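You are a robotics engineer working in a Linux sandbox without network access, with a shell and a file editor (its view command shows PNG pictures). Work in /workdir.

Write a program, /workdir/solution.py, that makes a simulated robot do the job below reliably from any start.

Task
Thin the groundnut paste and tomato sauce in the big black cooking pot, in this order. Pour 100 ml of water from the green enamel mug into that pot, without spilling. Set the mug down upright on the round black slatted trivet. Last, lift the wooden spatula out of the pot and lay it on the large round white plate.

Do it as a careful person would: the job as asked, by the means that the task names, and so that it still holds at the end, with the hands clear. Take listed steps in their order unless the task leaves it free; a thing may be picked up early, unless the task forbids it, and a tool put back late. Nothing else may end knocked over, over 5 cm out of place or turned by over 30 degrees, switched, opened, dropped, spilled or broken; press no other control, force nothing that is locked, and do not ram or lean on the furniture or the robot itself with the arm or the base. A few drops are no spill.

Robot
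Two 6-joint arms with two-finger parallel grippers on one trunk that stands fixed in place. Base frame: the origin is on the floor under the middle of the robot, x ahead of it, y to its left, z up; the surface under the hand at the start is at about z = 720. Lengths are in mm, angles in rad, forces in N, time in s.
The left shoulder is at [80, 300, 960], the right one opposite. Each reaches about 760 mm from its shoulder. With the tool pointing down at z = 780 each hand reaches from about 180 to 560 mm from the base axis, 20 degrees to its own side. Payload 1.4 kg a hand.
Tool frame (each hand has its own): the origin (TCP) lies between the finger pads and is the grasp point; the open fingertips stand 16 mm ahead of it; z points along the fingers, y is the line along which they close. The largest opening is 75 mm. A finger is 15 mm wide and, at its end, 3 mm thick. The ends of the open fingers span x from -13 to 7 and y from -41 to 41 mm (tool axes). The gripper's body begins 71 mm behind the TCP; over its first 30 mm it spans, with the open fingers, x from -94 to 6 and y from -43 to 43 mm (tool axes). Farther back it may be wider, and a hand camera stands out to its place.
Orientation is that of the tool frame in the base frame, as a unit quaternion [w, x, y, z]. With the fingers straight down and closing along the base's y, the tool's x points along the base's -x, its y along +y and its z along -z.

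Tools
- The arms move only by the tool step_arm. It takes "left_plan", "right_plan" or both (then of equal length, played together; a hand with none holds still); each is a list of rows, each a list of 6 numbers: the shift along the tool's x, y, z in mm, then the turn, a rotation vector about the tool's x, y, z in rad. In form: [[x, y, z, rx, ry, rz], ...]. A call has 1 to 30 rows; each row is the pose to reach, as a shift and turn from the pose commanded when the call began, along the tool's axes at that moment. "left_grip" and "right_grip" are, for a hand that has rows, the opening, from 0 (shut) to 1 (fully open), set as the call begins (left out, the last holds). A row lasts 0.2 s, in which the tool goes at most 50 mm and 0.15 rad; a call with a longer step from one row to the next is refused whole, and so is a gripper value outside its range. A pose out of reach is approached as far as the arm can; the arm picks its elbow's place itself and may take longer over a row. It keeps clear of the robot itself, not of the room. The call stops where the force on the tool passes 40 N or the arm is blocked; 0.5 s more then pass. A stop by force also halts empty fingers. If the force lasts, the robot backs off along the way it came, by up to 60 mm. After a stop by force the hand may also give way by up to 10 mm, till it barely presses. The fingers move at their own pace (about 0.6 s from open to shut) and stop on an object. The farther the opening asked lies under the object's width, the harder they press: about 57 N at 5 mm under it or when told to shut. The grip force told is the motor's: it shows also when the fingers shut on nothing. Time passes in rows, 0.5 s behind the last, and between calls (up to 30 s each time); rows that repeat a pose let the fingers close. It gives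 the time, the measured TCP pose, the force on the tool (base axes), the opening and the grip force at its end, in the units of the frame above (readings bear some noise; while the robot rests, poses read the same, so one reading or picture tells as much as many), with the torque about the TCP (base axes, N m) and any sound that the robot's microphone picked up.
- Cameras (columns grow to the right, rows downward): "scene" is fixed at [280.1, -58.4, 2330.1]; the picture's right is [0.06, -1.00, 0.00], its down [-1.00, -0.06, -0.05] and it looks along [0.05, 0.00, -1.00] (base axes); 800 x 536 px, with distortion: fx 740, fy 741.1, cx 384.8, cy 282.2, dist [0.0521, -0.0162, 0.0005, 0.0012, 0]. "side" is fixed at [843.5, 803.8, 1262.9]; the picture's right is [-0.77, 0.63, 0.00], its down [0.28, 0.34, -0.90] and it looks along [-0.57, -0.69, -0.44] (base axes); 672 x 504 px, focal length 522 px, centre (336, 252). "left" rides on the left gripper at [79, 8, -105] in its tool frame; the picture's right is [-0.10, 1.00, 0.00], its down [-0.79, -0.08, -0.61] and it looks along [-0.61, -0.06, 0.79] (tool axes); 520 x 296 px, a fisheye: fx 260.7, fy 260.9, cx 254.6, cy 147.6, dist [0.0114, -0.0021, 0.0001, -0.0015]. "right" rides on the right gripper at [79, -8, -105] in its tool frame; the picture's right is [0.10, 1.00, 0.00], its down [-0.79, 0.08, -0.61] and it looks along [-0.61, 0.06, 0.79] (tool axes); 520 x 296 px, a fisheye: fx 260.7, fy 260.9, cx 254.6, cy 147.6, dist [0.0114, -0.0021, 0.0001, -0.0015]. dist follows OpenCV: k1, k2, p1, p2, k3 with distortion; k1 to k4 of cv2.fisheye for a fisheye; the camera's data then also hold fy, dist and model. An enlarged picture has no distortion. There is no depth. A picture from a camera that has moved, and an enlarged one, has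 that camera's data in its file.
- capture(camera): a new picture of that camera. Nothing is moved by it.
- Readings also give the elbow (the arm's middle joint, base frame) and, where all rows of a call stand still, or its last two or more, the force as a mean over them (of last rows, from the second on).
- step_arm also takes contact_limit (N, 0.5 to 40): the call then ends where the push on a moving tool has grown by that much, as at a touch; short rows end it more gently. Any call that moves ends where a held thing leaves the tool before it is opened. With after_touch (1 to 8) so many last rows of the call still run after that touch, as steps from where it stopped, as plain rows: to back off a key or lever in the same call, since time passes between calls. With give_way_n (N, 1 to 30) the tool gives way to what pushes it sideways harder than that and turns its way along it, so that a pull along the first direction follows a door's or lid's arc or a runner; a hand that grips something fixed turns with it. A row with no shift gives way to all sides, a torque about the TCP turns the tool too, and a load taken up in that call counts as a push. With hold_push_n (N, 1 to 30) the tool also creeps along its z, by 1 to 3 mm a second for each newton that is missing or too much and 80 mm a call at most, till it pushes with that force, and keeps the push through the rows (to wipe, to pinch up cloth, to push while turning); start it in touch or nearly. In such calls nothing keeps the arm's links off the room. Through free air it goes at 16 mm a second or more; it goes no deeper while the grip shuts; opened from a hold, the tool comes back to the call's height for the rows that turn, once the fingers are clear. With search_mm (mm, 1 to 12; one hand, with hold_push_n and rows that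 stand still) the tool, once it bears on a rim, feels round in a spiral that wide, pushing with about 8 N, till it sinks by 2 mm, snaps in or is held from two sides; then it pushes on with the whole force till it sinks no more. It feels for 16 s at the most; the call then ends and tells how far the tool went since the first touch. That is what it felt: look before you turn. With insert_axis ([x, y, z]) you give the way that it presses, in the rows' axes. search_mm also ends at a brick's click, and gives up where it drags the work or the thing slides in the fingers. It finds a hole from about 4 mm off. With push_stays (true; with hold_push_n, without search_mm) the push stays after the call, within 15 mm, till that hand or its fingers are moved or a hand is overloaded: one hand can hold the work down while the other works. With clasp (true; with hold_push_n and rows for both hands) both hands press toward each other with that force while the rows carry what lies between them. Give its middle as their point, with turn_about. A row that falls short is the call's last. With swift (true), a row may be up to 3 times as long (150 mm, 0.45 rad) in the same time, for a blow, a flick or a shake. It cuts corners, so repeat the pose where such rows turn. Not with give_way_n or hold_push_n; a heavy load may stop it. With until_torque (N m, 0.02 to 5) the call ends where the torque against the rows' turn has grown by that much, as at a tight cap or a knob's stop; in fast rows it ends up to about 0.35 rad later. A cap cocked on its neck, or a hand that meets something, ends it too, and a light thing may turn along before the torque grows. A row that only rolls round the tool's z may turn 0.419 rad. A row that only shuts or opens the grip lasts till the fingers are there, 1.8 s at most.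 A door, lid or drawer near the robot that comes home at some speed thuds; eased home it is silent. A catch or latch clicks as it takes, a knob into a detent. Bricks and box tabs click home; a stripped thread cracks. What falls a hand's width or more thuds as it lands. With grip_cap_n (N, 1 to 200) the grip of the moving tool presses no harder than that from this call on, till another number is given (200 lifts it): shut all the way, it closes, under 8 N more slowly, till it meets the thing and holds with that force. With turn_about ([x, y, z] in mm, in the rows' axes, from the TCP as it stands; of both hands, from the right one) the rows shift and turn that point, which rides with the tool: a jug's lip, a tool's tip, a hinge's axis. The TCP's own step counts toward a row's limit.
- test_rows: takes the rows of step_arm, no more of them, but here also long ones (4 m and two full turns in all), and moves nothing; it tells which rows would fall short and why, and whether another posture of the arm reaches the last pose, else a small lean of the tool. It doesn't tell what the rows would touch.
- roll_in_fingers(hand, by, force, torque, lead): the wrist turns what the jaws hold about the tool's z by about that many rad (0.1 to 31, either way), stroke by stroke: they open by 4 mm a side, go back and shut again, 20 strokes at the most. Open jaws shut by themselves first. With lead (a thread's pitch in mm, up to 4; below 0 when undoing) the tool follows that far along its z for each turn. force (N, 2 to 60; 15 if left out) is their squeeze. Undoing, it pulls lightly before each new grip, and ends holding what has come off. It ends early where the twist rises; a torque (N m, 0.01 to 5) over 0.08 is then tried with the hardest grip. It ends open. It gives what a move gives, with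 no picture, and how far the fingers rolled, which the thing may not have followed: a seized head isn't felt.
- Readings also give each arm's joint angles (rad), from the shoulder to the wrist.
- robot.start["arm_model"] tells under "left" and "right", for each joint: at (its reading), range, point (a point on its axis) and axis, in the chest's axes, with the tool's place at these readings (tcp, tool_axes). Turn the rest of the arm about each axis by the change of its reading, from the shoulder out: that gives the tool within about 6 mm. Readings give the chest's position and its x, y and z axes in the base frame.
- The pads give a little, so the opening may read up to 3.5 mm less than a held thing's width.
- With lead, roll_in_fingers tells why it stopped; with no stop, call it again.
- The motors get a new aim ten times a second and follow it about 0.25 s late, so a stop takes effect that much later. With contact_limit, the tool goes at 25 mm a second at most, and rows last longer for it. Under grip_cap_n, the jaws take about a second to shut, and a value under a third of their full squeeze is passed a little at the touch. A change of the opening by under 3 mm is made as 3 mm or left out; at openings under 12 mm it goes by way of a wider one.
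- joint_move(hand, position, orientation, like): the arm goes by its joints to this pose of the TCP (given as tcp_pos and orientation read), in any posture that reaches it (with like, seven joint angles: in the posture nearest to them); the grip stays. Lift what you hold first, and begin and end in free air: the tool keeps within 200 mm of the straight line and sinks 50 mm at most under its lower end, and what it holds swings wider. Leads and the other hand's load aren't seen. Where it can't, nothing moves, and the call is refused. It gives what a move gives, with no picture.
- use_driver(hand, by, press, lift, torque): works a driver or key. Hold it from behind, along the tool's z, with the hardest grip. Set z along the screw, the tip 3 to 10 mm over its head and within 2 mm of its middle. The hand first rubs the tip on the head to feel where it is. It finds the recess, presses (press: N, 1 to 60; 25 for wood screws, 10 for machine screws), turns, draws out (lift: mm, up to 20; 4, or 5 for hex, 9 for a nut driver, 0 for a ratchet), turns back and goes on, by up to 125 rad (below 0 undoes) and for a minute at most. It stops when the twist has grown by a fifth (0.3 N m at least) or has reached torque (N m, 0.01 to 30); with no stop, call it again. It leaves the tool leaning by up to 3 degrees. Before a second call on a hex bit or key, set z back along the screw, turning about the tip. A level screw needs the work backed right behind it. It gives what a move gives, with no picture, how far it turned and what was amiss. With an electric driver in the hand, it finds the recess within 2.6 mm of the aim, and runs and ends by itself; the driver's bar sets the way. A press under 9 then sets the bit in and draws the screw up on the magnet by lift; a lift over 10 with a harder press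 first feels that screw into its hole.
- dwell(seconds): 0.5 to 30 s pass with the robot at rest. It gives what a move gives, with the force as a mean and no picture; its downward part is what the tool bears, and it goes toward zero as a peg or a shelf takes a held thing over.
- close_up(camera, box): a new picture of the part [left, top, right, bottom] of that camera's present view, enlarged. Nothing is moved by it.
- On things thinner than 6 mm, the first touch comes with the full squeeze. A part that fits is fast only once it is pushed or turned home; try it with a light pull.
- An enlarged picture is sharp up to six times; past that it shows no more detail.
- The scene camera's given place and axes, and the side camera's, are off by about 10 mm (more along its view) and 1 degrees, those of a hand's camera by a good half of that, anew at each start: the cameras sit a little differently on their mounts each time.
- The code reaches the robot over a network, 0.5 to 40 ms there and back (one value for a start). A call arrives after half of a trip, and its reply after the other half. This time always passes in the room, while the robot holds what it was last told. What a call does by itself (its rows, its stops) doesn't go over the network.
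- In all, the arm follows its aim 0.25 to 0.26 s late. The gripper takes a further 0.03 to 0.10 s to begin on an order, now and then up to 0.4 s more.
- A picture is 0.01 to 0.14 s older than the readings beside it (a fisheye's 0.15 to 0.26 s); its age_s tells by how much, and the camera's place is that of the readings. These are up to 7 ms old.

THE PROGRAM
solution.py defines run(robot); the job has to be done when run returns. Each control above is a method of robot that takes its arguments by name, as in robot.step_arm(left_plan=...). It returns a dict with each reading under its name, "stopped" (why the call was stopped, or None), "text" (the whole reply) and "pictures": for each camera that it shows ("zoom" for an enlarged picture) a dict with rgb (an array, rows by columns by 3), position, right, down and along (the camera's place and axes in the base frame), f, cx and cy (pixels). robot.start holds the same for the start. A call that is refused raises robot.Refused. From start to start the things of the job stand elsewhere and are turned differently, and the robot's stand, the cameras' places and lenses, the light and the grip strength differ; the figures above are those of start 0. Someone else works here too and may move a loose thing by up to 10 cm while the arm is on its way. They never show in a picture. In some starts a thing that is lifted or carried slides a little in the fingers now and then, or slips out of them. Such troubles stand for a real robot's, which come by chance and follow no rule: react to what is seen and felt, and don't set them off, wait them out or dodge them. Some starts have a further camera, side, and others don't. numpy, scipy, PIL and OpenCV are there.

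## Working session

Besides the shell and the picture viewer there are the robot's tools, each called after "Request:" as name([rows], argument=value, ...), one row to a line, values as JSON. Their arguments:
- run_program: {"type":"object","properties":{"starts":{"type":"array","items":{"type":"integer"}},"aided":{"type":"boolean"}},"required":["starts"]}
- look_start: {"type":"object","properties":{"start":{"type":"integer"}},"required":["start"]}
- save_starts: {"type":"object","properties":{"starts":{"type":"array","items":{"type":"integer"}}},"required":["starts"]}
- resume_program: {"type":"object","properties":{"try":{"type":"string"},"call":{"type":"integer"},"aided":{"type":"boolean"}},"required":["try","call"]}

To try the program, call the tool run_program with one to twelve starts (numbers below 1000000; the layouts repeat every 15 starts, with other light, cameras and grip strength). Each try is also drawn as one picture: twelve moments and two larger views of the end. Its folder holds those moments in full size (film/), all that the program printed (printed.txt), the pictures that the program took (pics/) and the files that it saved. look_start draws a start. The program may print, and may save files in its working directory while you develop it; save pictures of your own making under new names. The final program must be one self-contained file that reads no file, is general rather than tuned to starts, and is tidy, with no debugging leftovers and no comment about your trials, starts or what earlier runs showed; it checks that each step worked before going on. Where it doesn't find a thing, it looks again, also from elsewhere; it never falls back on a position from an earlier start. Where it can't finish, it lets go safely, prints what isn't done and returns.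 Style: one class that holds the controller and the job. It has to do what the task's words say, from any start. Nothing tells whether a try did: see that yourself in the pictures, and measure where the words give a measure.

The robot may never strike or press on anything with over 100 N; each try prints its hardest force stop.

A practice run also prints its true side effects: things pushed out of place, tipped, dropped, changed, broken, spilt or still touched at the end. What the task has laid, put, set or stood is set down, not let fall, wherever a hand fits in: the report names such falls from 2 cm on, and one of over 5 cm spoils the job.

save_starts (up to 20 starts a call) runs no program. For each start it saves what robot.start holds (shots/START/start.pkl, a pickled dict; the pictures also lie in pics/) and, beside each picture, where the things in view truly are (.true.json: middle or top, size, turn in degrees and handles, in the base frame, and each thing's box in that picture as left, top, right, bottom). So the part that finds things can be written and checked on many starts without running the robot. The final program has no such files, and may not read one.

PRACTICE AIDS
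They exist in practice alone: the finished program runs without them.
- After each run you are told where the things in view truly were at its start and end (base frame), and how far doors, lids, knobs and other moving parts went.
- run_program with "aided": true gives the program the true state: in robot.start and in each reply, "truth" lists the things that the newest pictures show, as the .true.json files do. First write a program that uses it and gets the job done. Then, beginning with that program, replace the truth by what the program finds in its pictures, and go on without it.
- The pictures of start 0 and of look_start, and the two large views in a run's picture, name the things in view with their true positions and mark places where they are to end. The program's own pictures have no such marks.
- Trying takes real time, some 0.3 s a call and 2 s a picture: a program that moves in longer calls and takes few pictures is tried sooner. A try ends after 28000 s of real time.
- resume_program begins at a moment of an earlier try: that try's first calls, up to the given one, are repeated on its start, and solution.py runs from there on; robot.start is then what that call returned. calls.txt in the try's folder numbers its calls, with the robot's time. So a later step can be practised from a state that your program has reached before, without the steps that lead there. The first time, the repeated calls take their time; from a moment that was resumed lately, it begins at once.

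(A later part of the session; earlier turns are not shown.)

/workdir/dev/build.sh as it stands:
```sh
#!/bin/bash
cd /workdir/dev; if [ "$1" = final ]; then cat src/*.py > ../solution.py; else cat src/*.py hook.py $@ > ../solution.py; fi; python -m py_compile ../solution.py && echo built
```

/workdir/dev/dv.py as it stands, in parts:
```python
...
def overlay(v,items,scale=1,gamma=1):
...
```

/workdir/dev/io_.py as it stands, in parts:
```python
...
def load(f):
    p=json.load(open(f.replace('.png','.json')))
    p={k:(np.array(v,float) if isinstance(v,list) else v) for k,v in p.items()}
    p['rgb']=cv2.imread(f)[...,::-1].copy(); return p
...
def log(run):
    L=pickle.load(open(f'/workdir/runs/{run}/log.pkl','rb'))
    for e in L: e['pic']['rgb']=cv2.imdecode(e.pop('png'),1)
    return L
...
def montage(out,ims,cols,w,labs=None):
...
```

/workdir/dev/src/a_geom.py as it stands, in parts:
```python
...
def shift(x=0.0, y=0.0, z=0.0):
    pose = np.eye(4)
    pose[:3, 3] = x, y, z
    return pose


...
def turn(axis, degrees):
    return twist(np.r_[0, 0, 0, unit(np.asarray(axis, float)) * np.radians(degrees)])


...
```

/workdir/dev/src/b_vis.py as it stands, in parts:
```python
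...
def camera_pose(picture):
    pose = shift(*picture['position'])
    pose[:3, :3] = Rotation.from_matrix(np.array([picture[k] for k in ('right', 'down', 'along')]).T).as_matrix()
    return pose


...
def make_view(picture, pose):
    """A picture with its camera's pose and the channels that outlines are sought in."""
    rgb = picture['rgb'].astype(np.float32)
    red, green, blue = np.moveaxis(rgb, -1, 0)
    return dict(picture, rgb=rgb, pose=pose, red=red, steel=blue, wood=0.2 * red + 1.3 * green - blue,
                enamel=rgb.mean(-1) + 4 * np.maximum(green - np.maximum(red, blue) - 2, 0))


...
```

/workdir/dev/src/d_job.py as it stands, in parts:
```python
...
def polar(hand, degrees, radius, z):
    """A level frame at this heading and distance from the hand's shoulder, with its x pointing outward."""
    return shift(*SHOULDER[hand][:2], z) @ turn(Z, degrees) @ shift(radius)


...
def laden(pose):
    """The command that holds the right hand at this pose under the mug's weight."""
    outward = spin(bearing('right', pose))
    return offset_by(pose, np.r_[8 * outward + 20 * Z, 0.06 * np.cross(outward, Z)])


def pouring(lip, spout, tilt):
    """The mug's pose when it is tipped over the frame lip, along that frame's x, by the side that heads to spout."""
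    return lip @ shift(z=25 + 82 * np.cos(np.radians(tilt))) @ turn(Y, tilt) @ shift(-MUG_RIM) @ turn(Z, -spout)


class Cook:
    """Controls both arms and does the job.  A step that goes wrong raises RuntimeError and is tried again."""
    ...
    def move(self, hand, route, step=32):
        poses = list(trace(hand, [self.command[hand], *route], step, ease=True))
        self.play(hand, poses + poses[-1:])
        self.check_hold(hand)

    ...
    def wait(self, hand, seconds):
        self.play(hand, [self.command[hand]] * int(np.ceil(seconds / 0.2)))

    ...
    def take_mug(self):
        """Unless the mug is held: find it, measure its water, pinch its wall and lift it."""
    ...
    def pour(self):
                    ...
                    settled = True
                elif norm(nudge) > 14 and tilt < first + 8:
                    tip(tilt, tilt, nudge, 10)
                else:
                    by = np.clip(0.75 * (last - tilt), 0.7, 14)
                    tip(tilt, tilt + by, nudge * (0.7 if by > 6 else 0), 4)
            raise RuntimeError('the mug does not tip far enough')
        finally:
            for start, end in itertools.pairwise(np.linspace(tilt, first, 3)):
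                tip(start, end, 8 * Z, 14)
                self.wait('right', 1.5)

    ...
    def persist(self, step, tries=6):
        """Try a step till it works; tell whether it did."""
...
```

```bash
cd /workdir/dev; python - <<'E'
p='src/d_job.py'; s=open(p).read()
s=s.replace("""            for start, end in itertools.pairwise(np.linspace(tilt, first, 3)):
""","""            for start, end in ((tilt, (tilt + first) / 2), ((tilt + first) / 2, first)):
""")
open(p,'w').write(s)
E
cat > x_dump.py <<'E'
def _dump(self):
    self.take_mug(); print('level before dump %.1f'%self.water)
    h=self.hold['right']; lip=polar('right',-5,400,790)@turn(Z,100)
    self.move('right',[shift(z=60)@self.command['right'],laden(shift(z=20)@pouring(lip,105,0)@h)],18)
    self.move('right',[laden(pouring(lip,105,t)@h) for t in range(10,106,5)],7)
    self.wait('right',12)
    self.move('right',[laden(pouring(lip,105,t)@h) for t in range(100,-1,-10)],20)
_run0=Cook.run
def _run(self):
    if _FULL: _run0(self)
    else: self.persist(self.get_ready)
    self.persist(lambda:_dump(self),3)
Cook.run=_run
E
echo "_FULL=0" > x_0.py; echo "_FULL=1" > x_1.py; ./build.sh x_dump.py x_0.py
```

```text
built
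```

Request:
run_program(starts=[0,1,2,3,4,5], aided=true)

```text
start 0: the program ran to its end; ended at 87 s after 38 calls; force stops 0; side effects: mug green tipped; spilled 172 ml or g; mug green is still touched; spatula was dragged, not carried; something was spilt; picture: runs/007_start0/film.png
truly, at the start (base frame, mm): enamel mug middle [461.0, -278.0, 760.0], turned 17.0 degrees; black cooking pot middle [480.0, 18.0, 780.0], turned 180.0 degrees; trivet top [341.0, -513.0, 738.0], turned -13.0 degrees; wooden spatula middle [420.0, -55.0, 816.0], turned 64.0 degrees; dinner plate middle [366.0, 333.0, 732.0], turned -87.0 degrees; front left ring knob middle [617.0, -255.0, 767.0], turned to 0.0 degrees (shut 0.0, open 160.0); back left ring knob middle [617.0, -365.0, 767.0], turned to 0.0 degrees (shut 0.0, open 160.0); trivet middle [341.0, -513.0, 729.0], turned -13.0 degrees; groundnut bowl middle [625.0, 308.0, 754.0], turned 180.0 degrees; kitchen scale tare button middle [589.0, 448.0, 739.0], slid to -0.0 (shut 0.0, open 2.0); milk jug middle [615.0, 143.0, 770.0], turned -80.0 degrees; plastic jug middle [670.0, -423.0, 937.0], turned -4.0 degrees; back right ring knob middle [617.0, -500.0, 767.0], turned to 0.0 degrees (shut 0.0, open 160.0); groundnut paste middle [533.0, -22.0, 743.0]; large burner cap middle [758.0, -299.0, 830.0], turned -180.0 degrees; kitchen scale middle [675.0, 503.0, 729.0], turned -90.0 degrees
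truly, at the end (base frame, mm): enamel mug middle [483.0, -373.0, 889.0], turned 8.0 degrees; black cooking pot middle [480.0, 18.0, 780.0], turned 180.0 degrees; trivet top [341.0, -513.0, 738.0], turned -13.0 degrees; wooden spatula middle [446.0, -22.0, 800.0], turned 65.0 degrees; dinner plate middle [366.0, 333.0, 732.0], turned -87.0 degrees; back left ring knob middle [617.0, -365.0, 767.0], turned to 0.0 degrees (shut 0.0, open 160.0); plastic jug middle [670.0, -423.0, 937.0], turned -4.0 degrees; front left ring knob middle [617.0, -255.0, 767.0], turned to 0.0 degrees (shut 0.0, open 160.0); trivet middle [341.0, -513.0, 729.0], turned -13.0 degrees; back right ring knob middle [617.0, -500.0, 767.0], turned to 0.0 degrees (shut 0.0, open 160.0); large burner cap middle [758.0, -299.0, 830.0], turned -180.0 degrees; front right ring knob middle [617.0, -610.0, 767.0], turned to 0.0 degrees (shut 0.0, open 160.0); small burner cap middle [751.0, -562.0, 830.0], turned 180.0 degrees; groundnut paste middle [533.0, -22.0, 743.0]
truly, parts that move: front left ring knob turns from 0 (shut) to 160 (open) degrees: 0 at the start, 0 to 0 on the way, 0 at the end; back left ring knob turns from 0 (shut) to 160 (open) degrees: 0 at the start, 0 to 0 on the way, 0 at the end; kitchen scale tare button slides from 0 (shut) to 2 (open) mm: -0 at the start, -0 to -0 on the way, -0 at the end; back right ring knob turns from 0 (shut) to 160 (open) degrees: 0 at the start, 0 to 0 on the way, 0 at the end; front right ring knob turns from 0 (shut) to 160 (open) degrees: 0 at the start, 0 to 0 on the way, 0 at the end
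level before dump 181.6
Trouble: the right hand fell short of its aim.
level before dump 181.6
Trouble: the right hand fell short of its aim.
level before dump 181.6
Trouble: the right hand fell short of its aim.

start 1: the program ran to its end; ended at 87 s after 43 calls; force stops 0; side effects: mug green tipped; spilled 155 ml or g; mug green is still touched; something was spilt; picture: runs/007_start1/film.png
truly, at the start (base frame, mm): enamel mug middle [414.0, -266.0, 760.0], turned 174.0 degrees; black cooking pot middle [480.0, 101.0, 780.0], turned 180.0 degrees; trivet top [352.0, -481.0, 738.0], turned -27.0 degrees; wooden spatula middle [420.0, 28.0, 816.0], turned 64.0 degrees; dinner plate middle [410.0, 401.0, 732.0], turned 180.0 degrees; trivet middle [352.0, -481.0, 729.0], turned -27.0 degrees; front left ring knob middle [617.0, -255.0, 767.0], turned to 0.0 degrees (shut 0.0, open 160.0); back left ring knob middle [617.0, -365.0, 767.0], turned to 0.0 degrees (shut 0.0, open 160.0); milk jug middle [615.0, 226.0, 770.0], turned -80.0 degrees; groundnut bowl middle [625.0, 391.0, 754.0], turned 180.0 degrees; plastic jug middle [670.0, -423.0, 937.0], turned -4.0 degrees; groundnut paste middle [533.0, 61.0, 743.0]; back right ring knob middle [617.0, -500.0, 767.0], turned to 0.0 degrees (shut 0.0, open 160.0); kitchen scale tare button middle [589.0, 531.0, 739.0], slid to -0.0 (shut 0.0, open 2.0); left table drawer middle [484.0, 483.0, 616.0], slid to 0.0 (shut 0.0, open 320.0); large burner cap middle [758.0, -299.0, 830.0], turned -180.0 degrees
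truly, at the end (base frame, mm): enamel mug middle [467.0, -379.0, 876.0], turned 180.0 degrees; black cooking pot middle [480.0, 101.0, 780.0], turned 180.0 degrees; trivet top [352.0, -481.0, 738.0], turned -27.0 degrees; wooden spatula middle [420.0, 28.0, 816.0], turned 64.0 degrees; dinner plate middle [410.0, 401.0, 732.0], turned 180.0 degrees; back left ring knob middle [617.0, -365.0, 767.0], turned to 0.0 degrees (shut 0.0, open 160.0); plastic jug middle [670.0, -423.0, 937.0], turned -4.0 degrees; front left ring knob middle [617.0, -255.0, 767.0], turned to 0.0 degrees (shut 0.0, open 160.0); trivet middle [352.0, -481.0, 729.0], turned -27.0 degrees; back right ring knob middle [617.0, -500.0, 767.0], turned to 0.0 degrees (shut 0.0, open 160.0); large burner cap middle [758.0, -299.0, 830.0], turned -180.0 degrees; front right ring knob middle [617.0, -610.0, 767.0], turned to 0.0 degrees (shut 0.0, open 160.0); small burner cap middle [751.0, -562.0, 830.0], turned 180.0 degrees; pan support middle [891.0, -295.0, 828.0], turned 180.0 degrees
truly, parts that move: front left ring knob turns from 0 (shut) to 160 (open) degrees: 0 at the start, 0 to 0 on the way, 0 at the end; back left ring knob turns from 0 (shut) to 160 (open) degrees: 0 at the start, 0 to 0 on the way, 0 at the end; back right ring knob turns from 0 (shut) to 160 (open) degrees: 0 at the start, 0 to 0 on the way, 0 at the end; kitchen scale tare button slides from 0 (shut) to 2 (open) mm: -0 at the start, -0 to -0 on the way, -0 at the end; left table drawer slides from 0 (shut) to 320 (open) mm: 0 at the start, 0 to 0 on the way, 0 at the end; front right ring knob turns from 0 (shut) to 160 (open) degrees: 0 at the start, 0 to 0 on the way, 0 at the end
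Trouble: the mug is no longer where it was.
level before dump 175.9
Trouble: the right hand fell short of its aim.
level before dump 175.9
Trouble: the right hand fell short of its aim.

start 2: the program ran to its end; ended at 97 s after 49 calls; force stops 0; side effects: mug green tipped; spilled 163 ml or g; mug green is still touched; something was spilt; picture: runs/007_start2/film.png
truly, at the start (base frame, mm): enamel mug middle [429.0, -110.0, 760.0], turned -170.0 degrees; black cooking pot middle [480.0, 187.0, 780.0], turned 180.0 degrees; trivet top [380.0, -336.0, 738.0], turned 15.0 degrees; wooden spatula middle [420.0, 114.0, 816.0], turned 64.0 degrees; dinner plate middle [410.0, 487.0, 732.0], turned 180.0 degrees; trivet middle [380.0, -336.0, 729.0], turned 15.0 degrees; groundnut paste middle [533.0, 147.0, 743.0]; milk jug middle [615.0, 312.0, 770.0], turned -80.0 degrees; back left ring knob middle [617.0, -265.0, 767.0], turned to 0.0 degrees (shut 0.0, open 160.0); back right ring knob middle [617.0, -400.0, 767.0], turned to 0.0 degrees (shut 0.0, open 160.0); plastic jug middle [670.0, -323.0, 937.0], turned -4.0 degrees; front left ring knob middle [617.0, -155.0, 767.0], turned to 0.0 degrees (shut 0.0, open 160.0); groundnut bowl middle [625.0, 477.0, 754.0], turned 180.0 degrees; front right ring knob middle [617.0, -510.0, 767.0], turned to 0.0 degrees (shut 0.0, open 160.0); right table drawer middle [484.0, 130.0, 616.0], slid to -0.0 (shut 0.0, open 320.0); salt dish middle [735.0, 307.0, 743.0], turned 180.0 degrees
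truly, at the end (base frame, mm): enamel mug middle [449.0, -376.0, 881.0], turned 178.0 degrees; black cooking pot middle [480.0, 187.0, 780.0], turned 180.0 degrees; trivet top [380.0, -336.0, 738.0], turned 15.0 degrees; wooden spatula middle [420.0, 114.0, 816.0], turned 64.0 degrees; dinner plate middle [410.0, 487.0, 732.0], turned 180.0 degrees; trivet middle [380.0, -336.0, 729.0], turned 15.0 degrees; plastic jug middle [670.0, -323.0, 937.0], turned -4.0 degrees; back right ring knob middle [617.0, -400.0, 767.0], turned to 0.0 degrees (shut 0.0, open 160.0); back left ring knob middle [617.0, -265.0, 767.0], turned to 0.0 degrees (shut 0.0, open 160.0); front right ring knob middle [617.0, -510.0, 767.0], turned to 0.0 degrees (shut 0.0, open 160.0); front left ring knob middle [617.0, -155.0, 767.0], turned to 0.0 degrees (shut 0.0, open 160.0); small burner cap middle [751.0, -462.0, 830.0], turned 180.0 degrees; large burner cap middle [758.0, -199.0, 830.0], turned -180.0 degrees
truly, parts that move: back left ring knob turns from 0 (shut) to 160 (open) degrees: 0 at the start, 0 to 0 on the way, 0 at the end; back right ring knob turns from 0 (shut) to 160 (open) degrees: 0 at the start, 0 to 0 on the way, 0 at the end; front left ring knob turns from 0 (shut) to 160 (open) degrees: 0 at the start, 0 to 0 on the way, 0 at the end; front right ring knob turns from 0 (shut) to 160 (open) degrees: 0 at the start, 0 to 0 on the way, 0 at the end; right table drawer slides from 0 (shut) to 320 (open) mm: -0 at the start, -0 to -0 on the way, -0 at the end
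Trouble: the mug is no longer where it was.
level before dump 173.0
Trouble: the right hand fell short of its aim.
level before dump 173.0
Trouble: the right hand fell short of its aim.

start 3: the program ran to its end; ended at 93 s after 49 calls; force stops 0; side effects: mug green tipped; spilled 159 ml or g; mug green is still touched; spatula was dragged, not carried; something was spilt; picture: runs/007_start3/film.png
truly, at the start (base frame, mm): enamel mug middle [405.0, -264.0, 760.0], turned -180.0 degrees; black cooking pot middle [430.0, 16.0, 780.0], turned 180.0 degrees; trivet top [460.0, -508.0, 738.0], turned 109.0 degrees; wooden spatula middle [370.0, -57.0, 816.0], turned 64.0 degrees; dinner plate middle [336.0, 423.0, 732.0], turned 89.0 degrees; front left ring knob middle [567.0, -255.0, 767.0], turned to 0.0 degrees (shut 0.0, open 160.0); back left ring knob middle [567.0, -365.0, 767.0], turned to 0.0 degrees (shut 0.0, open 160.0); groundnut bowl middle [575.0, 306.0, 754.0], turned 180.0 degrees; kitchen scale tare button middle [539.0, 446.0, 739.0], slid to -0.0 (shut 0.0, open 2.0); milk jug middle [565.0, 141.0, 770.0], turned -80.0 degrees; trivet middle [460.0, -508.0, 729.0], turned 109.0 degrees; plastic jug middle [620.0, -423.0, 937.0], turned -4.0 degrees; back right ring knob middle [567.0, -500.0, 767.0], turned to 0.0 degrees (shut 0.0, open 160.0); large burner cap middle [708.0, -299.0, 830.0], turned -180.0 degrees; groundnut paste middle [483.0, -24.0, 743.0]; kitchen scale middle [625.0, 501.0, 729.0], turned -90.0 degrees
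truly, at the end (base frame, mm): enamel mug middle [457.0, -370.0, 881.0], turned -166.0 degrees; black cooking pot middle [430.0, 16.0, 780.0], turned 180.0 degrees; trivet top [460.0, -508.0, 738.0], turned 109.0 degrees; wooden spatula middle [416.0, -16.0, 796.0], turned 71.0 degrees; dinner plate middle [336.0, 423.0, 732.0], turned 89.0 degrees; plastic jug middle [620.0, -423.0, 937.0], turned -4.0 degrees; back left ring knob middle [567.0, -365.0, 767.0], turned to 0.0 degrees (shut 0.0, open 160.0); front left ring knob middle [567.0, -255.0, 767.0], turned to 0.0 degrees (shut 0.0, open 160.0); trivet middle [460.0, -508.0, 729.0], turned 109.0 degrees; back right ring knob middle [567.0, -500.0, 767.0], turned to 0.0 degrees (shut 0.0, open 160.0); large burner cap middle [708.0, -299.0, 830.0], turned -180.0 degrees; front right ring knob middle [567.0, -610.0, 767.0], turned to 0.0 degrees (shut 0.0, open 160.0); small burner cap middle [701.0, -562.0, 830.0], turned 180.0 degrees; groundnut paste middle [483.0, -24.0, 743.0]; pan support middle [841.0, -295.0, 828.0], turned 180.0 degrees; kitchen scale tare button middle [539.0, 446.0, 739.0], slid to -0.0 (shut 0.0, open 2.0)
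truly, parts that move: front left ring knob turns from 0 (shut) to 160 (open) degrees: 0 at the start, 0 to 0 on the way, 0 at the end; back left ring knob turns from 0 (shut) to 160 (open) degrees: 0 at the start, 0 to 0 on the way, 0 at the end; kitchen scale tare button slides from 0 (shut) to 2 (open) mm: -0 at the start, -0 to -0 on the way, -0 at the end; back right ring knob turns from 0 (shut) to 160 (open) degrees: 0 at the start, 0 to 0 on the way, 0 at the end; front right ring knob turns from 0 (shut) to 160 (open) degrees: 0 at the start, 0 to 0 on the way, 0 at the end
Trouble: the mug is no longer where it was.
level before dump 168.3
Trouble: the right hand fell short of its aim.
level before dump 168.3
Trouble: the right hand fell short of its aim.

start 4: the program ran to its end; ended at 88 s after 36 calls; force stops 0; side effects: mug green tipped; spilled 130 ml or g; mug green is still touched; something was spilt; picture: runs/007_start4/film.png
truly, at the start (base frame, mm): enamel mug middle [450.0, -129.0, 760.0], turned -172.0 degrees; black cooking pot middle [480.0, 148.0, 780.0], turned 180.0 degrees; trivet top [369.0, -327.0, 738.0], turned 15.0 degrees; wooden spatula middle [420.0, 75.0, 816.0], turned 64.0 degrees; dinner plate middle [410.0, 448.0, 732.0], turned 180.0 degrees; trivet middle [369.0, -327.0, 729.0], turned 15.0 degrees; milk jug middle [615.0, 273.0, 770.0], turned -80.0 degrees; back left ring knob middle [617.0, -315.0, 767.0], turned to 0.0 degrees (shut 0.0, open 160.0); front left ring knob middle [617.0, -205.0, 767.0], turned to 0.0 degrees (shut 0.0, open 160.0); groundnut paste middle [533.0, 108.0, 743.0]; back right ring knob middle [617.0, -450.0, 767.0], turned to 0.0 degrees (shut 0.0,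 open 160.0); plastic jug middle [670.0, -373.0, 937.0], turned -4.0 degrees; groundnut bowl middle [625.0, 438.0, 754.0], turned 180.0 degrees; front right ring knob middle [617.0, -560.0, 767.0], turned to 0.0 degrees (shut 0.0, open 160.0); kitchen scale tare button middle [589.0, 578.0, 739.0], slid to -0.0 (shut 0.0, open 2.0); large burner cap middle [758.0, -249.0, 830.0], turned -180.0 degrees
truly, at the end (base frame, mm): enamel mug middle [450.0, -378.0, 879.0], turned 179.0 degrees; black cooking pot middle [480.0, 148.0, 780.0], turned 180.0 degrees; trivet top [369.0, -327.0, 738.0], turned 15.0 degrees; wooden spatula middle [420.0, 75.0, 816.0], turned 64.0 degrees; dinner plate middle [410.0, 448.0, 732.0], turned 180.0 degrees; trivet middle [369.0, -327.0, 729.0], turned 15.0 degrees; plastic jug middle [670.0, -373.0, 937.0], turned -4.0 degrees; back left ring knob middle [617.0, -315.0, 767.0], turned to 0.0 degrees (shut 0.0, open 160.0); back right ring knob middle [617.0, -450.0, 767.0], turned to 0.0 degrees (shut 0.0, open 160.0); front left ring knob middle [617.0, -205.0, 767.0], turned to 0.0 degrees (shut 0.0, open 160.0); front right ring knob middle [617.0, -560.0, 767.0], turned to 0.0 degrees (shut 0.0, open 160.0); large burner cap middle [758.0, -249.0, 830.0], turned -180.0 degrees; small burner cap middle [751.0, -512.0, 830.0], turned 180.0 degrees
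truly, parts that move: back left ring knob turns from 0 (shut) to 160 (open) degrees: 0 at the start, 0 to 0 on the way, 0 at the end; front left ring knob turns from 0 (shut) to 160 (open) degrees: 0 at the start, 0 to 0 on the way, 0 at the end; back right ring knob turns from 0 (shut) to 160 (open) degrees: 0 at the start, 0 to 0 on the way, 0 at the end; front right ring knob turns from 0 (shut) to 160 (open) degrees: 0 at the start, 0 to 0 on the way, 0 at the end; kitchen scale tare button slides from 0 (shut) to 2 (open) mm: -0 at the start, -0 to -0 on the way, -0 at the end
level before dump 136.9
Trouble: the right hand fell short of its aim.
level before dump 136.9
Trouble: the right hand fell short of its aim.
level before dump 136.9
Trouble: the right hand fell short of its aim.

start 5: the program ran to its end; ended at 96 s after 51 calls; force stops 0; side effects: mug green tipped; spilled 142 ml or g; mug green is still touched; something was spilt; picture: runs/007_start5/film.png
truly, at the start (base frame, mm): enamel mug middle [344.0, -189.0, 760.0], turned 56.0 degrees; black cooking pot middle [430.0, 136.0, 780.0], turned 180.0 degrees; trivet top [462.0, -429.0, 738.0], turned -52.0 degrees; wooden spatula middle [370.0, 63.0, 816.0], turned 64.0 degrees; dinner plate middle [360.0, 436.0, 732.0], turned 180.0 degrees; back left ring knob middle [567.0, -315.0, 767.0], turned to 0.0 degrees (shut 0.0, open 160.0); milk jug middle [565.0, 261.0, 770.0], turned -80.0 degrees; trivet middle [462.0, -429.0, 729.0], turned -52.0 degrees; front left ring knob middle [567.0, -205.0, 767.0], turned to 0.0 degrees (shut 0.0, open 160.0); plastic jug middle [620.0, -373.0, 937.0], turned -4.0 degrees; back right ring knob middle [567.0, -450.0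, 767.0], turned to 0.0 degrees (shut 0.0, open 160.0); groundnut bowl middle [575.0, 426.0, 754.0], turned 180.0 degrees; groundnut paste middle [483.0, 96.0, 743.0]; large burner cap middle [708.0, -249.0, 830.0], turned -180.0 degrees; salt dish middle [685.0, 256.0, 743.0], turned 180.0 degrees; front right ring knob middle [567.0, -560.0, 767.0], turned to 0.0 degrees (shut 0.0, open 160.0)
truly, at the end (base frame, mm): enamel mug middle [494.0, -379.0, 877.0], turned 5.0 degrees; black cooking pot middle [430.0, 136.0, 780.0], turned 180.0 degrees; trivet top [462.0, -429.0, 738.0], turned -52.0 degrees; wooden spatula middle [370.0, 63.0, 816.0], turned 64.0 degrees; dinner plate middle [360.0, 436.0, 732.0], turned 180.0 degrees; plastic jug middle [609.0, -378.0, 937.0], turned 0.0 degrees; back left ring knob middle [567.0, -315.0, 767.0], turned to 0.0 degrees (shut 0.0, open 160.0); trivet middle [462.0, -429.0, 729.0], turned -52.0 degrees; back right ring knob middle [567.0, -450.0, 767.0], turned to 0.0 degrees (shut 0.0, open 160.0); front left ring knob middle [567.0, -205.0, 767.0], turned to 0.0 degrees (shut 0.0, open 160.0); front right ring knob middle [567.0, -560.0, 767.0], turned to 0.0 degrees (shut 0.0, open 160.0); large burner cap middle [708.0, -249.0, 830.0], turned -180.0 degrees; small burner cap middle [701.0, -512.0, 830.0], turned 180.0 degrees; pan support middle [841.0, -244.0, 828.0], turned 180.0 degrees; pan support middle [841.0, -506.0, 828.0], turned -180.0 degrees; kitchen scale tare button middle [539.0, 566.0, 739.0], slid to -0.0 (shut 0.0, open 2.0)
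truly, parts that move: back left ring knob turns from 0 (shut) to 160 (open) degrees: 0 at the start, 0 to 0 on the way, 0 at the end; front left ring knob turns from 0 (shut) to 160 (open) degrees: 0 at the start, 0 to 0 on the way, 0 at the end; back right ring knob turns from 0 (shut) to 160 (open) degrees: 0 at the start, 0 to 0 on the way, 0 at the end; front right ring knob turns from 0 (shut) to 160 (open) degrees: 0 at the start, 0 to 0 on the way, 0 at the end; kitchen scale tare button slides from 0 (shut) to 2 (open) mm: -0 at the start, -0 to -0 on the way, -0 at the end; left table drawer slides from 0 (shut) to 320 (open) mm: 0 at the start, 0 to 0 on the way, 0 at the end
Trouble: the mug is no longer where it was.
level before dump 155.0
Trouble: the right hand fell short of its aim.
level before dump 155.0
Trouble: the right hand fell short of its aim.
```

```bash
cd /workdir; cut -c1-150 runs/007_start1/trace.txt | head -90; for s in 0 1 2 3 4 5; do grep -h water runs/007_start$s/trace.txt | tr '\n' ' '; echo; done
```

```text
1 t0.8 _run/persist/get_ready/grip l n1 p[392.8 300.5 891.5] F[0.9 0.9 1.2] o75.0 g0.1  
2 t4.5 calibrate/park/travel/move l n16 p[180.3 558.4 985. ] F[ 0.6 -1.1  0.7] o75.0 g0.1  
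3 persist/get_ready/calibrate/look capture left mel mug[ 414 -266  760]y174.0t0 spatula[420  28 816]y64.0t34
      fit fingers 1.00 [176.8 561.7 983.9] tilt 160.1@67 yaw -115 moved 1.8
4 t5.4 _run/persist/get_ready/grip r n1 p[ 397.5 -299.8  884.3] F[-0.1 -0.5 -0.1] o75.0 g0.1  
5 t9.4 calibrate/park/travel/move r n17 p[ 180.  -558.1  984.6] F[ 1.  -1.6  1.7] o75.0 g0.1  
6 persist/get_ready/calibrate/look capture right mel mug[ 414 -266  760]y174.0t0 spatula[420  28 816]y64.0t34
      fit fingers 0.99 [ 178.7 -557.1  983.5] tilt 160.6@-65 yaw 115 moved 0.7
7 _dump/take_mug/survey/look capture scene mel mug[ 414 -266  760]y174.0t0 spatula[420  28 816]y64.0t34
      fit pot 0.99 [462.1  74.8 825.3] tilt 0.0@48 yaw -0 moved 10.1
      fit pot 0.99 [461.3  78.2 837. ] tilt 0.5@85 yaw -3 moved 10.3
      fit spatula 0.99 [395.8  16.2 855. ] tilt 35.0@64 yaw 64 moved 5.2
      fit trivet 0.97 [ 328.3 -502.3  753.1] tilt 1.6@99 yaw -10 moved 3.8
8 survey/spot/spot_mug/enlarge close_up scene mel mug[ 414 -266  760]y174.0t0 spatula[420  28 816]y64.0t34
      fit mug 1.00 [ 405.6 -288.5  813.9] tilt 0.9@59 yaw 7 moved 4.3
      handle 0.94 178
9 t15.8 take_mug/inspect_mug/travel/move r n15 p[ 352.6 -283.   937.9] F[-1.2 -0.8  1.7] o75.0 g0.0  
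10 _dump/take_mug/inspect_mug/look capture right mel mug[ 414 -266  760]y174.0t0 spatula[420  28 816]y64.0t34
      fit mug 1.00 [ 425.3 -265.7  794.9] tilt 2.4@94 yaw -0 moved 2.5
11 _dump/take_mug/inspect_mug/enlarge close_up right mel mug[ 414 -266  760]y174.0t0 spatula[420  28 816]y64.0t34
      fit mug 0.84 [ 426.8 -264.9  794.8] tilt 1.9@71 yaw -0 moved 1.7
      water 0.102 39.0
12 t17.1 <lambda>/_dump/take_mug/grip r n1 p[ 352.5 -283.4  936.9] F[-0.4 -1.1  1.4] o41.9 g0.0  
13 t19.6 <lambda>/_dump/take_mug/move r n10 p[ 400.2 -315.9  832.8] F[-0.4 -0.7  1.8] o41.9 g0.0  
14 _dump/take_mug/see_mug_near/look capture right mel mug[ 414 -266  760]y174.0t0 spatula[420  28 816]y64.0t34
      fit mug 0.65 [ 426.2 -268.5  794. ] tilt 5.6@130 yaw 6 moved 2.0
15 t22.7 _dump/take_mug/steer/move r n10 p[ 429.3 -308.   788.4] F[-0.5 -0.4  1.6] o41.9 g0.0  
16 _dump/take_mug/see_mug_near/look capture right mel mug[ 414 -266  760]y174.0t0 spatula[420  28 816]y64.0t34
      fit mug 0.32 [ 459.6 -268.5  776. ] tilt 13.2@55 yaw 5 moved 14.6
17 t24.4 _run/persist/back_off/wait l n3 p[180.2 558.5 984.8] F[-1.  -0.5 -0.4] o75.0 g0.1  
18 t25.6 _run/persist/back_off/wait r n3 p[ 429.3 -308.   788.4] F[-2.  -0.2  2.3] o41.9 g0.0  
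19 t28.7 persist/back_off/release/move r n13 p[ 406.1 -312.   900.5] F[ 0.1  0.  -2. ] o41.9 g0.2  
20 t32.4 survey/park/travel/move r n16 p[ 180.2 -556.7  986.7] F[0.3 1.1 0.3] o41.9 g0.1  
21 _dump/take_mug/survey/look capture scene mel mug[ 414 -266  760]y174.0t0 spatula[420  28 816]y64.0t34
      fit pot 0.98 [461.4  78.2 836.7] tilt 0.5@89 yaw -3 moved 10.1
      fit spatula 0.99 [395.7  16.2 855.4] tilt 35.0@64 yaw 64 moved 4.7
      fit trivet 0.97 [ 328.3 -502.4  753.1] tilt 1.5@100 yaw -9 moved 3.6
22 survey/spot/spot_mug/enlarge close_up scene mel mug[ 414 -266  760]y174.0t0 spatula[420  28 816]y64.0t34
      fit mug 0.99 [ 405.6 -288.5  814. ] tilt 0.9@58 yaw 7 moved 4.3
      handle 0.94 178
23 t38.3 take_mug/inspect_mug/travel/move r n15 p[ 352.4 -282.2  938.2] F[-1.6 -0.5  2.1] o41.9 g0.0  
24 _dump/take_mug/inspect_mug/look capture right mel mug[ 414 -266  760]y174.0t0 spatula[420  28 816]y64.0t34
      fit mug 1.00 [ 424.9 -265.9  794. ] tilt 2.1@90 yaw 0 moved 4.2
25 _dump/take_mug/inspect_mug/enlarge close_up right mel mug[ 414 -266  760]y174.0t0 spatula[420  28 816]y64.0t34
      fit mug 0.85 [ 427.1 -264.9  794.3] tilt 2.0@72 yaw -0 moved 2.4
      water 0.102 39.0
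26 t39.5 <lambda>/_dump/take_mug/grip r n1 p[ 352.3 -282.3  938.2] F[-1.5 -1.5  1. ] o41.9 g0.0  
27 t42.0 <lambda>/_dump/take_mug/move r n10 p[ 398.3 -315.5  830.8] F[-1.8 -1.5  1.1] o41.9 g0.0  
28 _dump/take_mug/see_mug_near/look capture right mel mug[ 414 -266  760]y174.0t0 spatula[420  28 816]y64.0t34
      fit mug 0.90 [ 427.4 -267.   791.5] tilt 3.1@105 yaw 5 moved 3.2
29 t45.1 _dump/take_mug/steer/move r n10 p[ 429.  -307.   785.3] F[-2.6 -0.4  1.7] o41.9 g0.1  
30 _dump/take_mug/see_mug_near/look capture right mel mug[ 414 -266  760]y174.0t0 spatula[420  28 816]y64.0t34
      fit mug 0.67 [ 427.7 -266.4  792.4] tilt 3.3@111 yaw 6 moved 2.6
31 t46.6 <lambda>/_dump/take_mug/grip r n1 p[ 431.6 -307.2  786.4] F[-1.8 -1.1  1.9] o18.9 g0.1  
32 t47.9 <lambda>/_dump/take_mug/grip r n1 p[ 431.9 -307.5  786.3] F[-2.4  0.   1.9] o8.7 g3.7  
33 t49.2 <lambda>/_dump/take_mug/grip r n1 p[ 431.9 -307.7  786.2] F[ 0.  -0.7  1.1] o7.1 g27.5  
34 t49.9 <lambda>/_dump/take_mug/grip r n1 p[ 431.9 -307.7  786.2] F[-0.8 -0.1  2.1] o7.1 g27.0  
35 t52.2 <lambda>/_dump/take_mug/move r n9 p[ 424.5 -309.   812.2] F[ 0.   0.2 -5.8] o7.1 g27.8  
36 t55.6 persist/<lambda>/_dump/move r n14 p[ 450.9 -420.3  913.4] F[-5.   2.  -3.8] o7.1 g26.5  
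37 t62.2 persist/<lambda>/_dump/move r n30 p[ 452.2 -396.7  930. ] F[ 2.8 -0.5 -0.2] o6.8 g27.3  
38 t67.2 persist/<lambda>/_dump/move r n30 p[ 456.2 -352.7  917. ] F[-2.8 -0.7  1.3] o6.8 g26.5  [('right hand out of reach, approached as far as the 
39 t68.3 _run/persist/back_off/wait l n3 p[180.1 558.8 984.5] F[-0.5 -0.9 -1. ] o75.0 g0.1  
40 t69.5 _run/persist/back_off/wait r n3 p[ 456.3 -352.6  917. ] F[-0.5 -1.6  1.1] o6.8 g26.7  
41 t75.2 persist/<lambda>/_dump/move r n26 p[ 458.3 -418.2  923.6] F[-3.4  2.1 -2.6] o6.8 g27.5  
42 t81.8 persist/<lambda>/_dump/move r n30 p[ 457.9 -396.8  942.8] F[ 0.3 -0.4  1.5] o6.8 g26.4  
43 t86.7 persist/<lambda>/_dump/move r n30 p[ 459.3 -350.9  922.5] F[-1.6 -1.3  1.9] o6.8 g26.3  [('right hand out of reach, approached as far as the 
cpu 8
      water 0.091 37.8 
      water 0.102 39.0       water 0.102 39.0 
      water 0.083 39.4       water 0.082 39.6 
      water 0.088 40.6       water 0.092 40.6 
      water 0.081 47.2 
      water 0.074 43.2       water 0.074 43.4 
```

```bash
cd /workdir/dev; cat >> dv.py <<'E'

def LOG(run):
    return pickle.load(open(f'/workdir/runs/{run}/log.pkl','rb'))
def pic(e):
    c,p=next(iter(e['rep']['pictures'].items())); p=dict(p); p['rgb']=cv2.imdecode(p.pop('png'),1); return c,p
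def EV(e):
    "the view as the program had it"
    c,p=pic(e); v=make_view(p,e['fits'][0][3] if e['fits'] else camera_pose(p)); v['camera']=e['kw'].get('camera'); return v
def EO(e,scale=2,gamma=.8):
    v=EV(e); return overlay(v,[(f[0],f[2]) for f in e['fits']],scale if v['rgb'].shape[1]<600 else 1,gamma)
def tru(e,n):
    for t in e['rep'].get('truth') or []:
        if t['name']==n and 'centre' in t: return t
E
cat > sh.py <<'E'
# sh.py cols w run:idx,idx ...
from dv import *
ims=[];labs=[]
for a in sys.argv[3:]:
    r,ii=a.split(':'); L=LOG(r)
    for i in map(int,ii.split(',')): ims.append(EO(L[i])); labs.append(f"{r}:{i} "+' '.join('%.2f'%f[1] for f in L[i]['fits']))
montage('a.png',ims,int(sys.argv[1]),int(sys.argv[2]),labs)
E
cd /workdir; for s in 0 1 2 3 4 5; do grep -A1 see_mug_near runs/007_start$s/trace.txt | grep -v '^--' | paste - - | sed 's/_dump.*right//; s/spatula\[.*t34//' | cut -c1-150; grep "grip r" runs/007_start$s/trace.txt | tail -3 | sed 's/.*\] o/o/' | tr '\n' ' '; echo; done; cd dev; python sh.py 2 800 007_start1:14,16,28,30
```

```text
14  mel mug[ 461 -278  760]y17.0t0 	      fit mug 0.86 [ 448.4 -279.9  797.8] tilt 2.3@-94 yaw 3 moved 0.6
16  mel mug[ 461 -278  760]y17.0t0 	      fit mug 0.69 [ 446.2 -282.3  798.6] tilt 2.0@-88 yaw 3 moved 3.3
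18  mel mug[ 461 -278  760]y17.0t0 	      fit mug 0.74 [ 449.  -281.8  797.9] tilt 2.4@-99 yaw 3 moved 1.1
20  mel mug[ 461 -278  760]y17.0t0 	      fit mug 0.68 [ 447.2 -283.3  798.4] tilt 2.1@-95 yaw 3 moved 5.2
o6.8 g56.9   o7.3 g13.1   o6.8 g56.5   
14  mel mug[ 414 -266  760]y174.0t0 	      fit mug 0.65 [ 426.2 -268.5  794. ] tilt 5.6@130 yaw 6 moved 2.0
16  mel mug[ 414 -266  760]y174.0t0 	      fit mug 0.32 [ 459.6 -268.5  776. ] tilt 13.2@55 yaw 5 moved 14.6
28  mel mug[ 414 -266  760]y174.0t0 	      fit mug 0.90 [ 427.4 -267.   791.5] tilt 3.1@105 yaw 5 moved 3.2
30  mel mug[ 414 -266  760]y174.0t0 	      fit mug 0.67 [ 427.7 -266.4  792.4] tilt 3.3@111 yaw 6 moved 2.6
o8.7 g3.7   o7.1 g27.5   o7.1 g27.0   
14  mel mug[ 429 -110  760]y-170.0t0 	      fit mug 0.91 [ 444.8 -106.4  795.6] tilt 3.3@-51 yaw 27 moved 3.0
16  mel mug[ 429 -110  760]y-170.0t0 	      fit mug 0.91 [ 444.2 -106.5  796. ] tilt 3.4@-49 yaw 27 moved 0.9
18  mel mug[ 429 -110  760]y-170.0t0 	      fit mug 0.91 [ 444.8 -107.   795.8] tilt 3.4@-48 yaw 27 moved 0.3
20  mel mug[ 429 -110  760]y-170.0t0 	      fit mug 0.66 [ 444.6 -109.8  796.9] tilt 3.1@-52 yaw 27 moved 5.6
22  mel mug[ 429 -110  760]y-170.0t0 	      fit mug 0.34 [448.7 -78.2 780. ] tilt 10.0@38 yaw 27 moved 5.1
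34  mel mug[ 429 -110  760]y-170.0t0 	      fit mug 0.92 [ 444.9 -106.9  795.3] tilt 3.3@-49 yaw 27 moved 2.6
36  mel mug[ 429 -110  760]y-170.0t0 	      fit mug 0.70 [ 444.8 -110.   797.4] tilt 3.1@-51 yaw 27 moved 9.3
o6.7 g58.1   o6.8 g13.6   o6.5 g58.3   
14  mel mug[ 405 -264  760]y-180.0t0 	      fit mug 0.89 [ 420.5 -261.1  801.7] tilt 3.7@-96 yaw 7 moved 0.4
16  mel mug[ 405 -264  760]y-180.0t0 	      fit mug 0.66 [ 418.1 -264.2  801.9] tilt 3.7@-97 yaw 7 moved 3.7
18  mel mug[ 405 -264  760]y-180.0t0 	      fit mug 0.33 [ 436.  -263.   790.4] tilt 8.4@17 yaw 7 moved 4.8
30  mel mug[ 405 -264  760]y-180.0t0 	      fit mug 0.87 [ 420.5 -260.8  801.7] tilt 3.7@-97 yaw 7 moved 3.0
32  mel mug[ 405 -264  760]y-180.0t0 	      fit mug 0.64 [ 414.1 -267.8  802.6] tilt 3.7@-85 yaw 7 moved 2.7
34  mel mug[ 405 -264  760]y-180.0t0 	      fit mug 0.51 [ 424.3 -263.5  794.1] tilt 13.7@13 yaw 8 moved 4.2
36  mel mug[ 405 -264  760]y-180.0t0 	      fit mug 0.63 [ 421.  -264.5  801.6] tilt 4.0@-89 yaw 7 moved 1.2
o7.1 g38.3   o7.1 g38.0   o7.1 g38.1   
14  mel mug[ 450 -129  760]y-172.0t0 	      fit mug 0.90 [ 465.6 -125.2  798.5] tilt 3.0@-61 yaw 23 moved 12.7
16  mel mug[ 450 -129  760]y-172.0t0 	      fit mug 0.90 [ 465.8 -125.3  798.5] tilt 2.9@-61 yaw 23 moved 0.2
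18  mel mug[ 450 -129  760]y-172.0t0 	      fit mug 0.72 [ 465.4 -127.9  799.5] tilt 2.8@-65 yaw 23 moved 2.5
o6.6 g33.2   o6.6 g32.8   o6.6 g33.3   
14  mel mug[ 344 -189  760]y56.0t0 	      fit mug 0.90 [ 339.1 -198.4  806.1] tilt 3.8@-146 yaw 29 moved 3.3
16  mel mug[ 344 -189  760]y56.0t0 	      fit mug 0.91 [ 339.3 -201.   806.9] tilt 3.8@-148 yaw 29 moved 1.8
18  mel mug[ 344 -189  760]y56.0t0 	      fit mug 0.68 [ 336.4 -199.2  805.6] tilt 4.2@-145 yaw 29 moved 3.2
20  mel mug[ 344 -189  760]y56.0t0 	      fit mug 0.30 [ 336.8 -159.5  786.3] tilt 7.8@63 yaw 29 moved 11.6
32  mel mug[ 344 -189  760]y56.0t0 	      fit mug 0.90 [ 338.8 -198.3  806.4] tilt 3.8@-146 yaw 29 moved 2.9
34  mel mug[ 344 -189  760]y56.0t0 	      fit mug 0.92 [ 339.4 -200.9  806.9] tilt 3.8@-149 yaw 29 moved 1.9
36  mel mug[ 344 -189  760]y56.0t0 	      fit mug 0.71 [ 336.7 -199.3  805.5] tilt 4.1@-143 yaw 29 moved 1.0
38  mel mug[ 344 -189  760]y56.0t0 	      fit mug 0.71 [ 337.5 -199.6  806. ] tilt 4.5@-146 yaw 29 moved 2.9
o8.7 g3.8   o6.8 g32.7   o6.8 g32.5   
```

View /workdir/view/a.png

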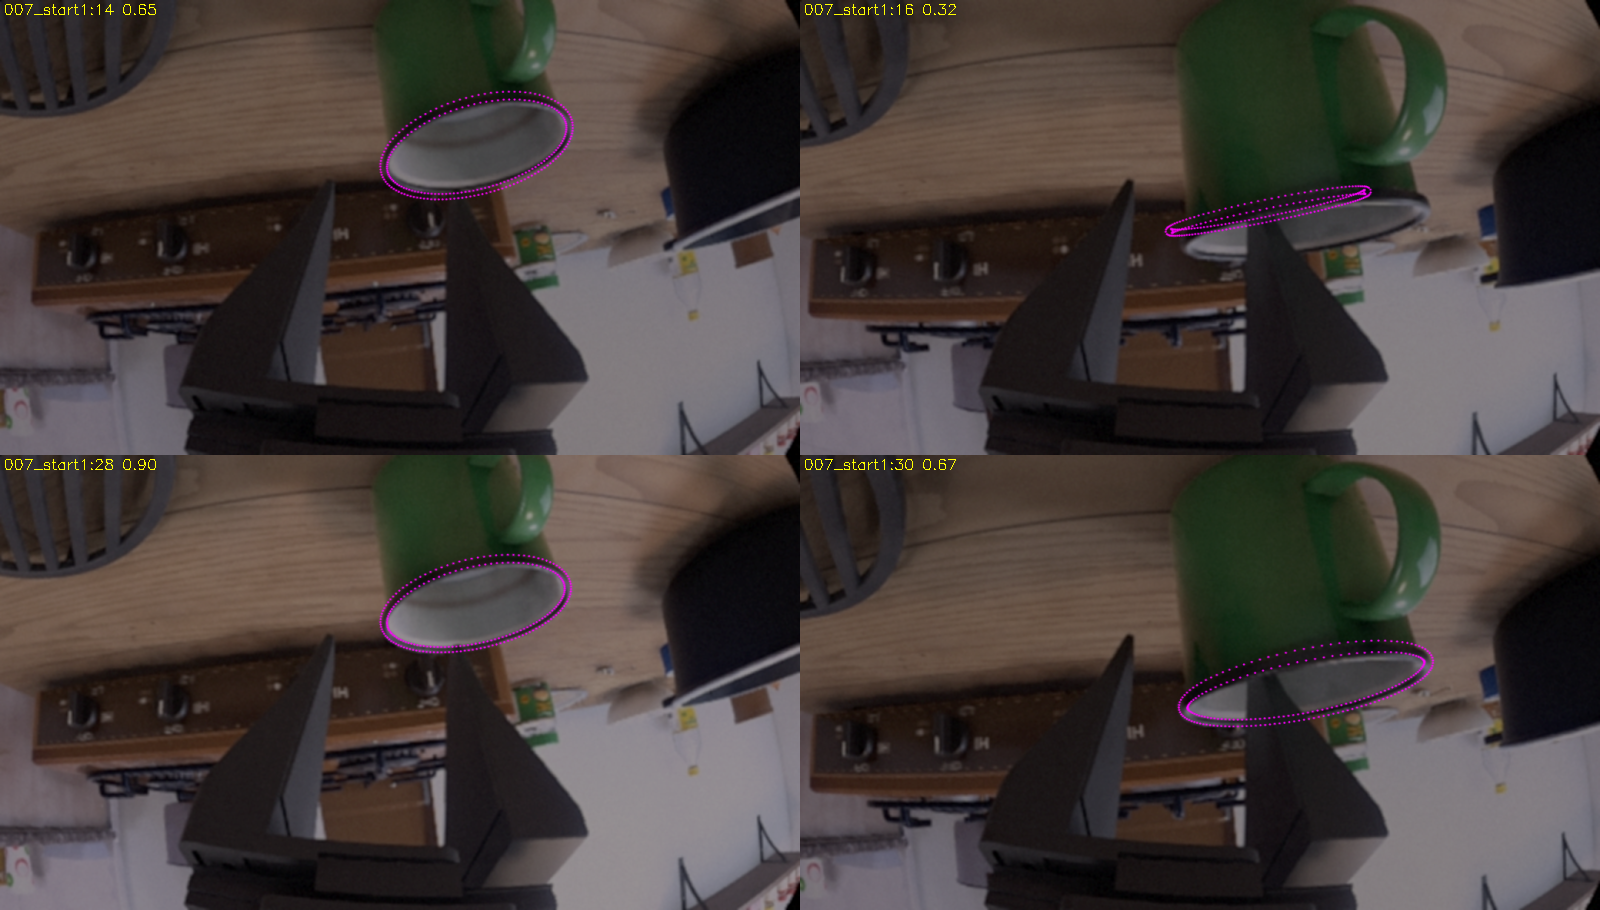

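```bash
cd /workdir/dev; ls ../runs/006_start3/pics | grep png | tr '\n' ' '; python - <<'E'
import json,glob
for f in sorted(glob.glob('/workdir/runs/006_start3/pics/*.json')):
    j=json.load(open(f))
    print(f[-22:], [round(x) for x in j.get('position',[])], [ (t['centre'],t['yaw']) for t in j.get('things',[]) if t['name']=='enamel mug'])
E
cat ../runs/006_start3/calls.txt | tr '\n' ';'
```

```text
000_left.png 000_right.png 000_scene.png 000_side.png 004_scene.png 005_zoom.png 006_left.png 007_right.png 010_right.png 011_zoom.png 015_left.png 016_left.png 020_right.png 022_right.png 025_right.png 027_right.png rt3/pics/000_left.json [318, 308, 991] []
t3/pics/000_right.json [318, -310, 989] []
t3/pics/000_scene.json [684, 149, 1954] []
rt3/pics/000_side.json [1074, 714, 1232] []
t3/pics/004_scene.json [684, 149, 1954] []
rt3/pics/005_zoom.json [684, 149, 1954] []
rt3/pics/006_left.json [129, 462, 1058] []
t3/pics/007_right.json [128, -462, 1058] []
t3/pics/010_right.json [284, -289, 1023] []
rt3/pics/011_zoom.json [284, -289, 1023] []
rt3/pics/015_left.json [462, 381, 1001] []
rt3/pics/016_left.json [462, 381, 1001] []
t3/pics/020_right.json [270, -342, 863] []
t3/pics/022_right.json [297, -333, 825] []
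t3/pics/025_right.json [331, -320, 830] []
t3/pics/027_right.json [374, -311, 820] []
1 4.0 s step_arm;2 7.9 s step_arm;3 7.9 s capture;4 8.3 s close_up;5 10.6 s capture;6 10.7 s capture;7 14.5 s step_arm;8 14.5 s capture;9 14.9 s close_up;10 20.1 s step_arm;11 21.4 s step_arm;12 21.4 s capture;13 21.8 s capture;14 22.9 s step_arm;15 25.7 s step_arm;16 25.7 s capture;17 28.7 s step_arm;18 28.7 s capture;19 31.1 s step_arm;20 31.2 s capture;21 34.0 s step_arm;22 34.0 s capture;23 36.6 s step_arm;
```

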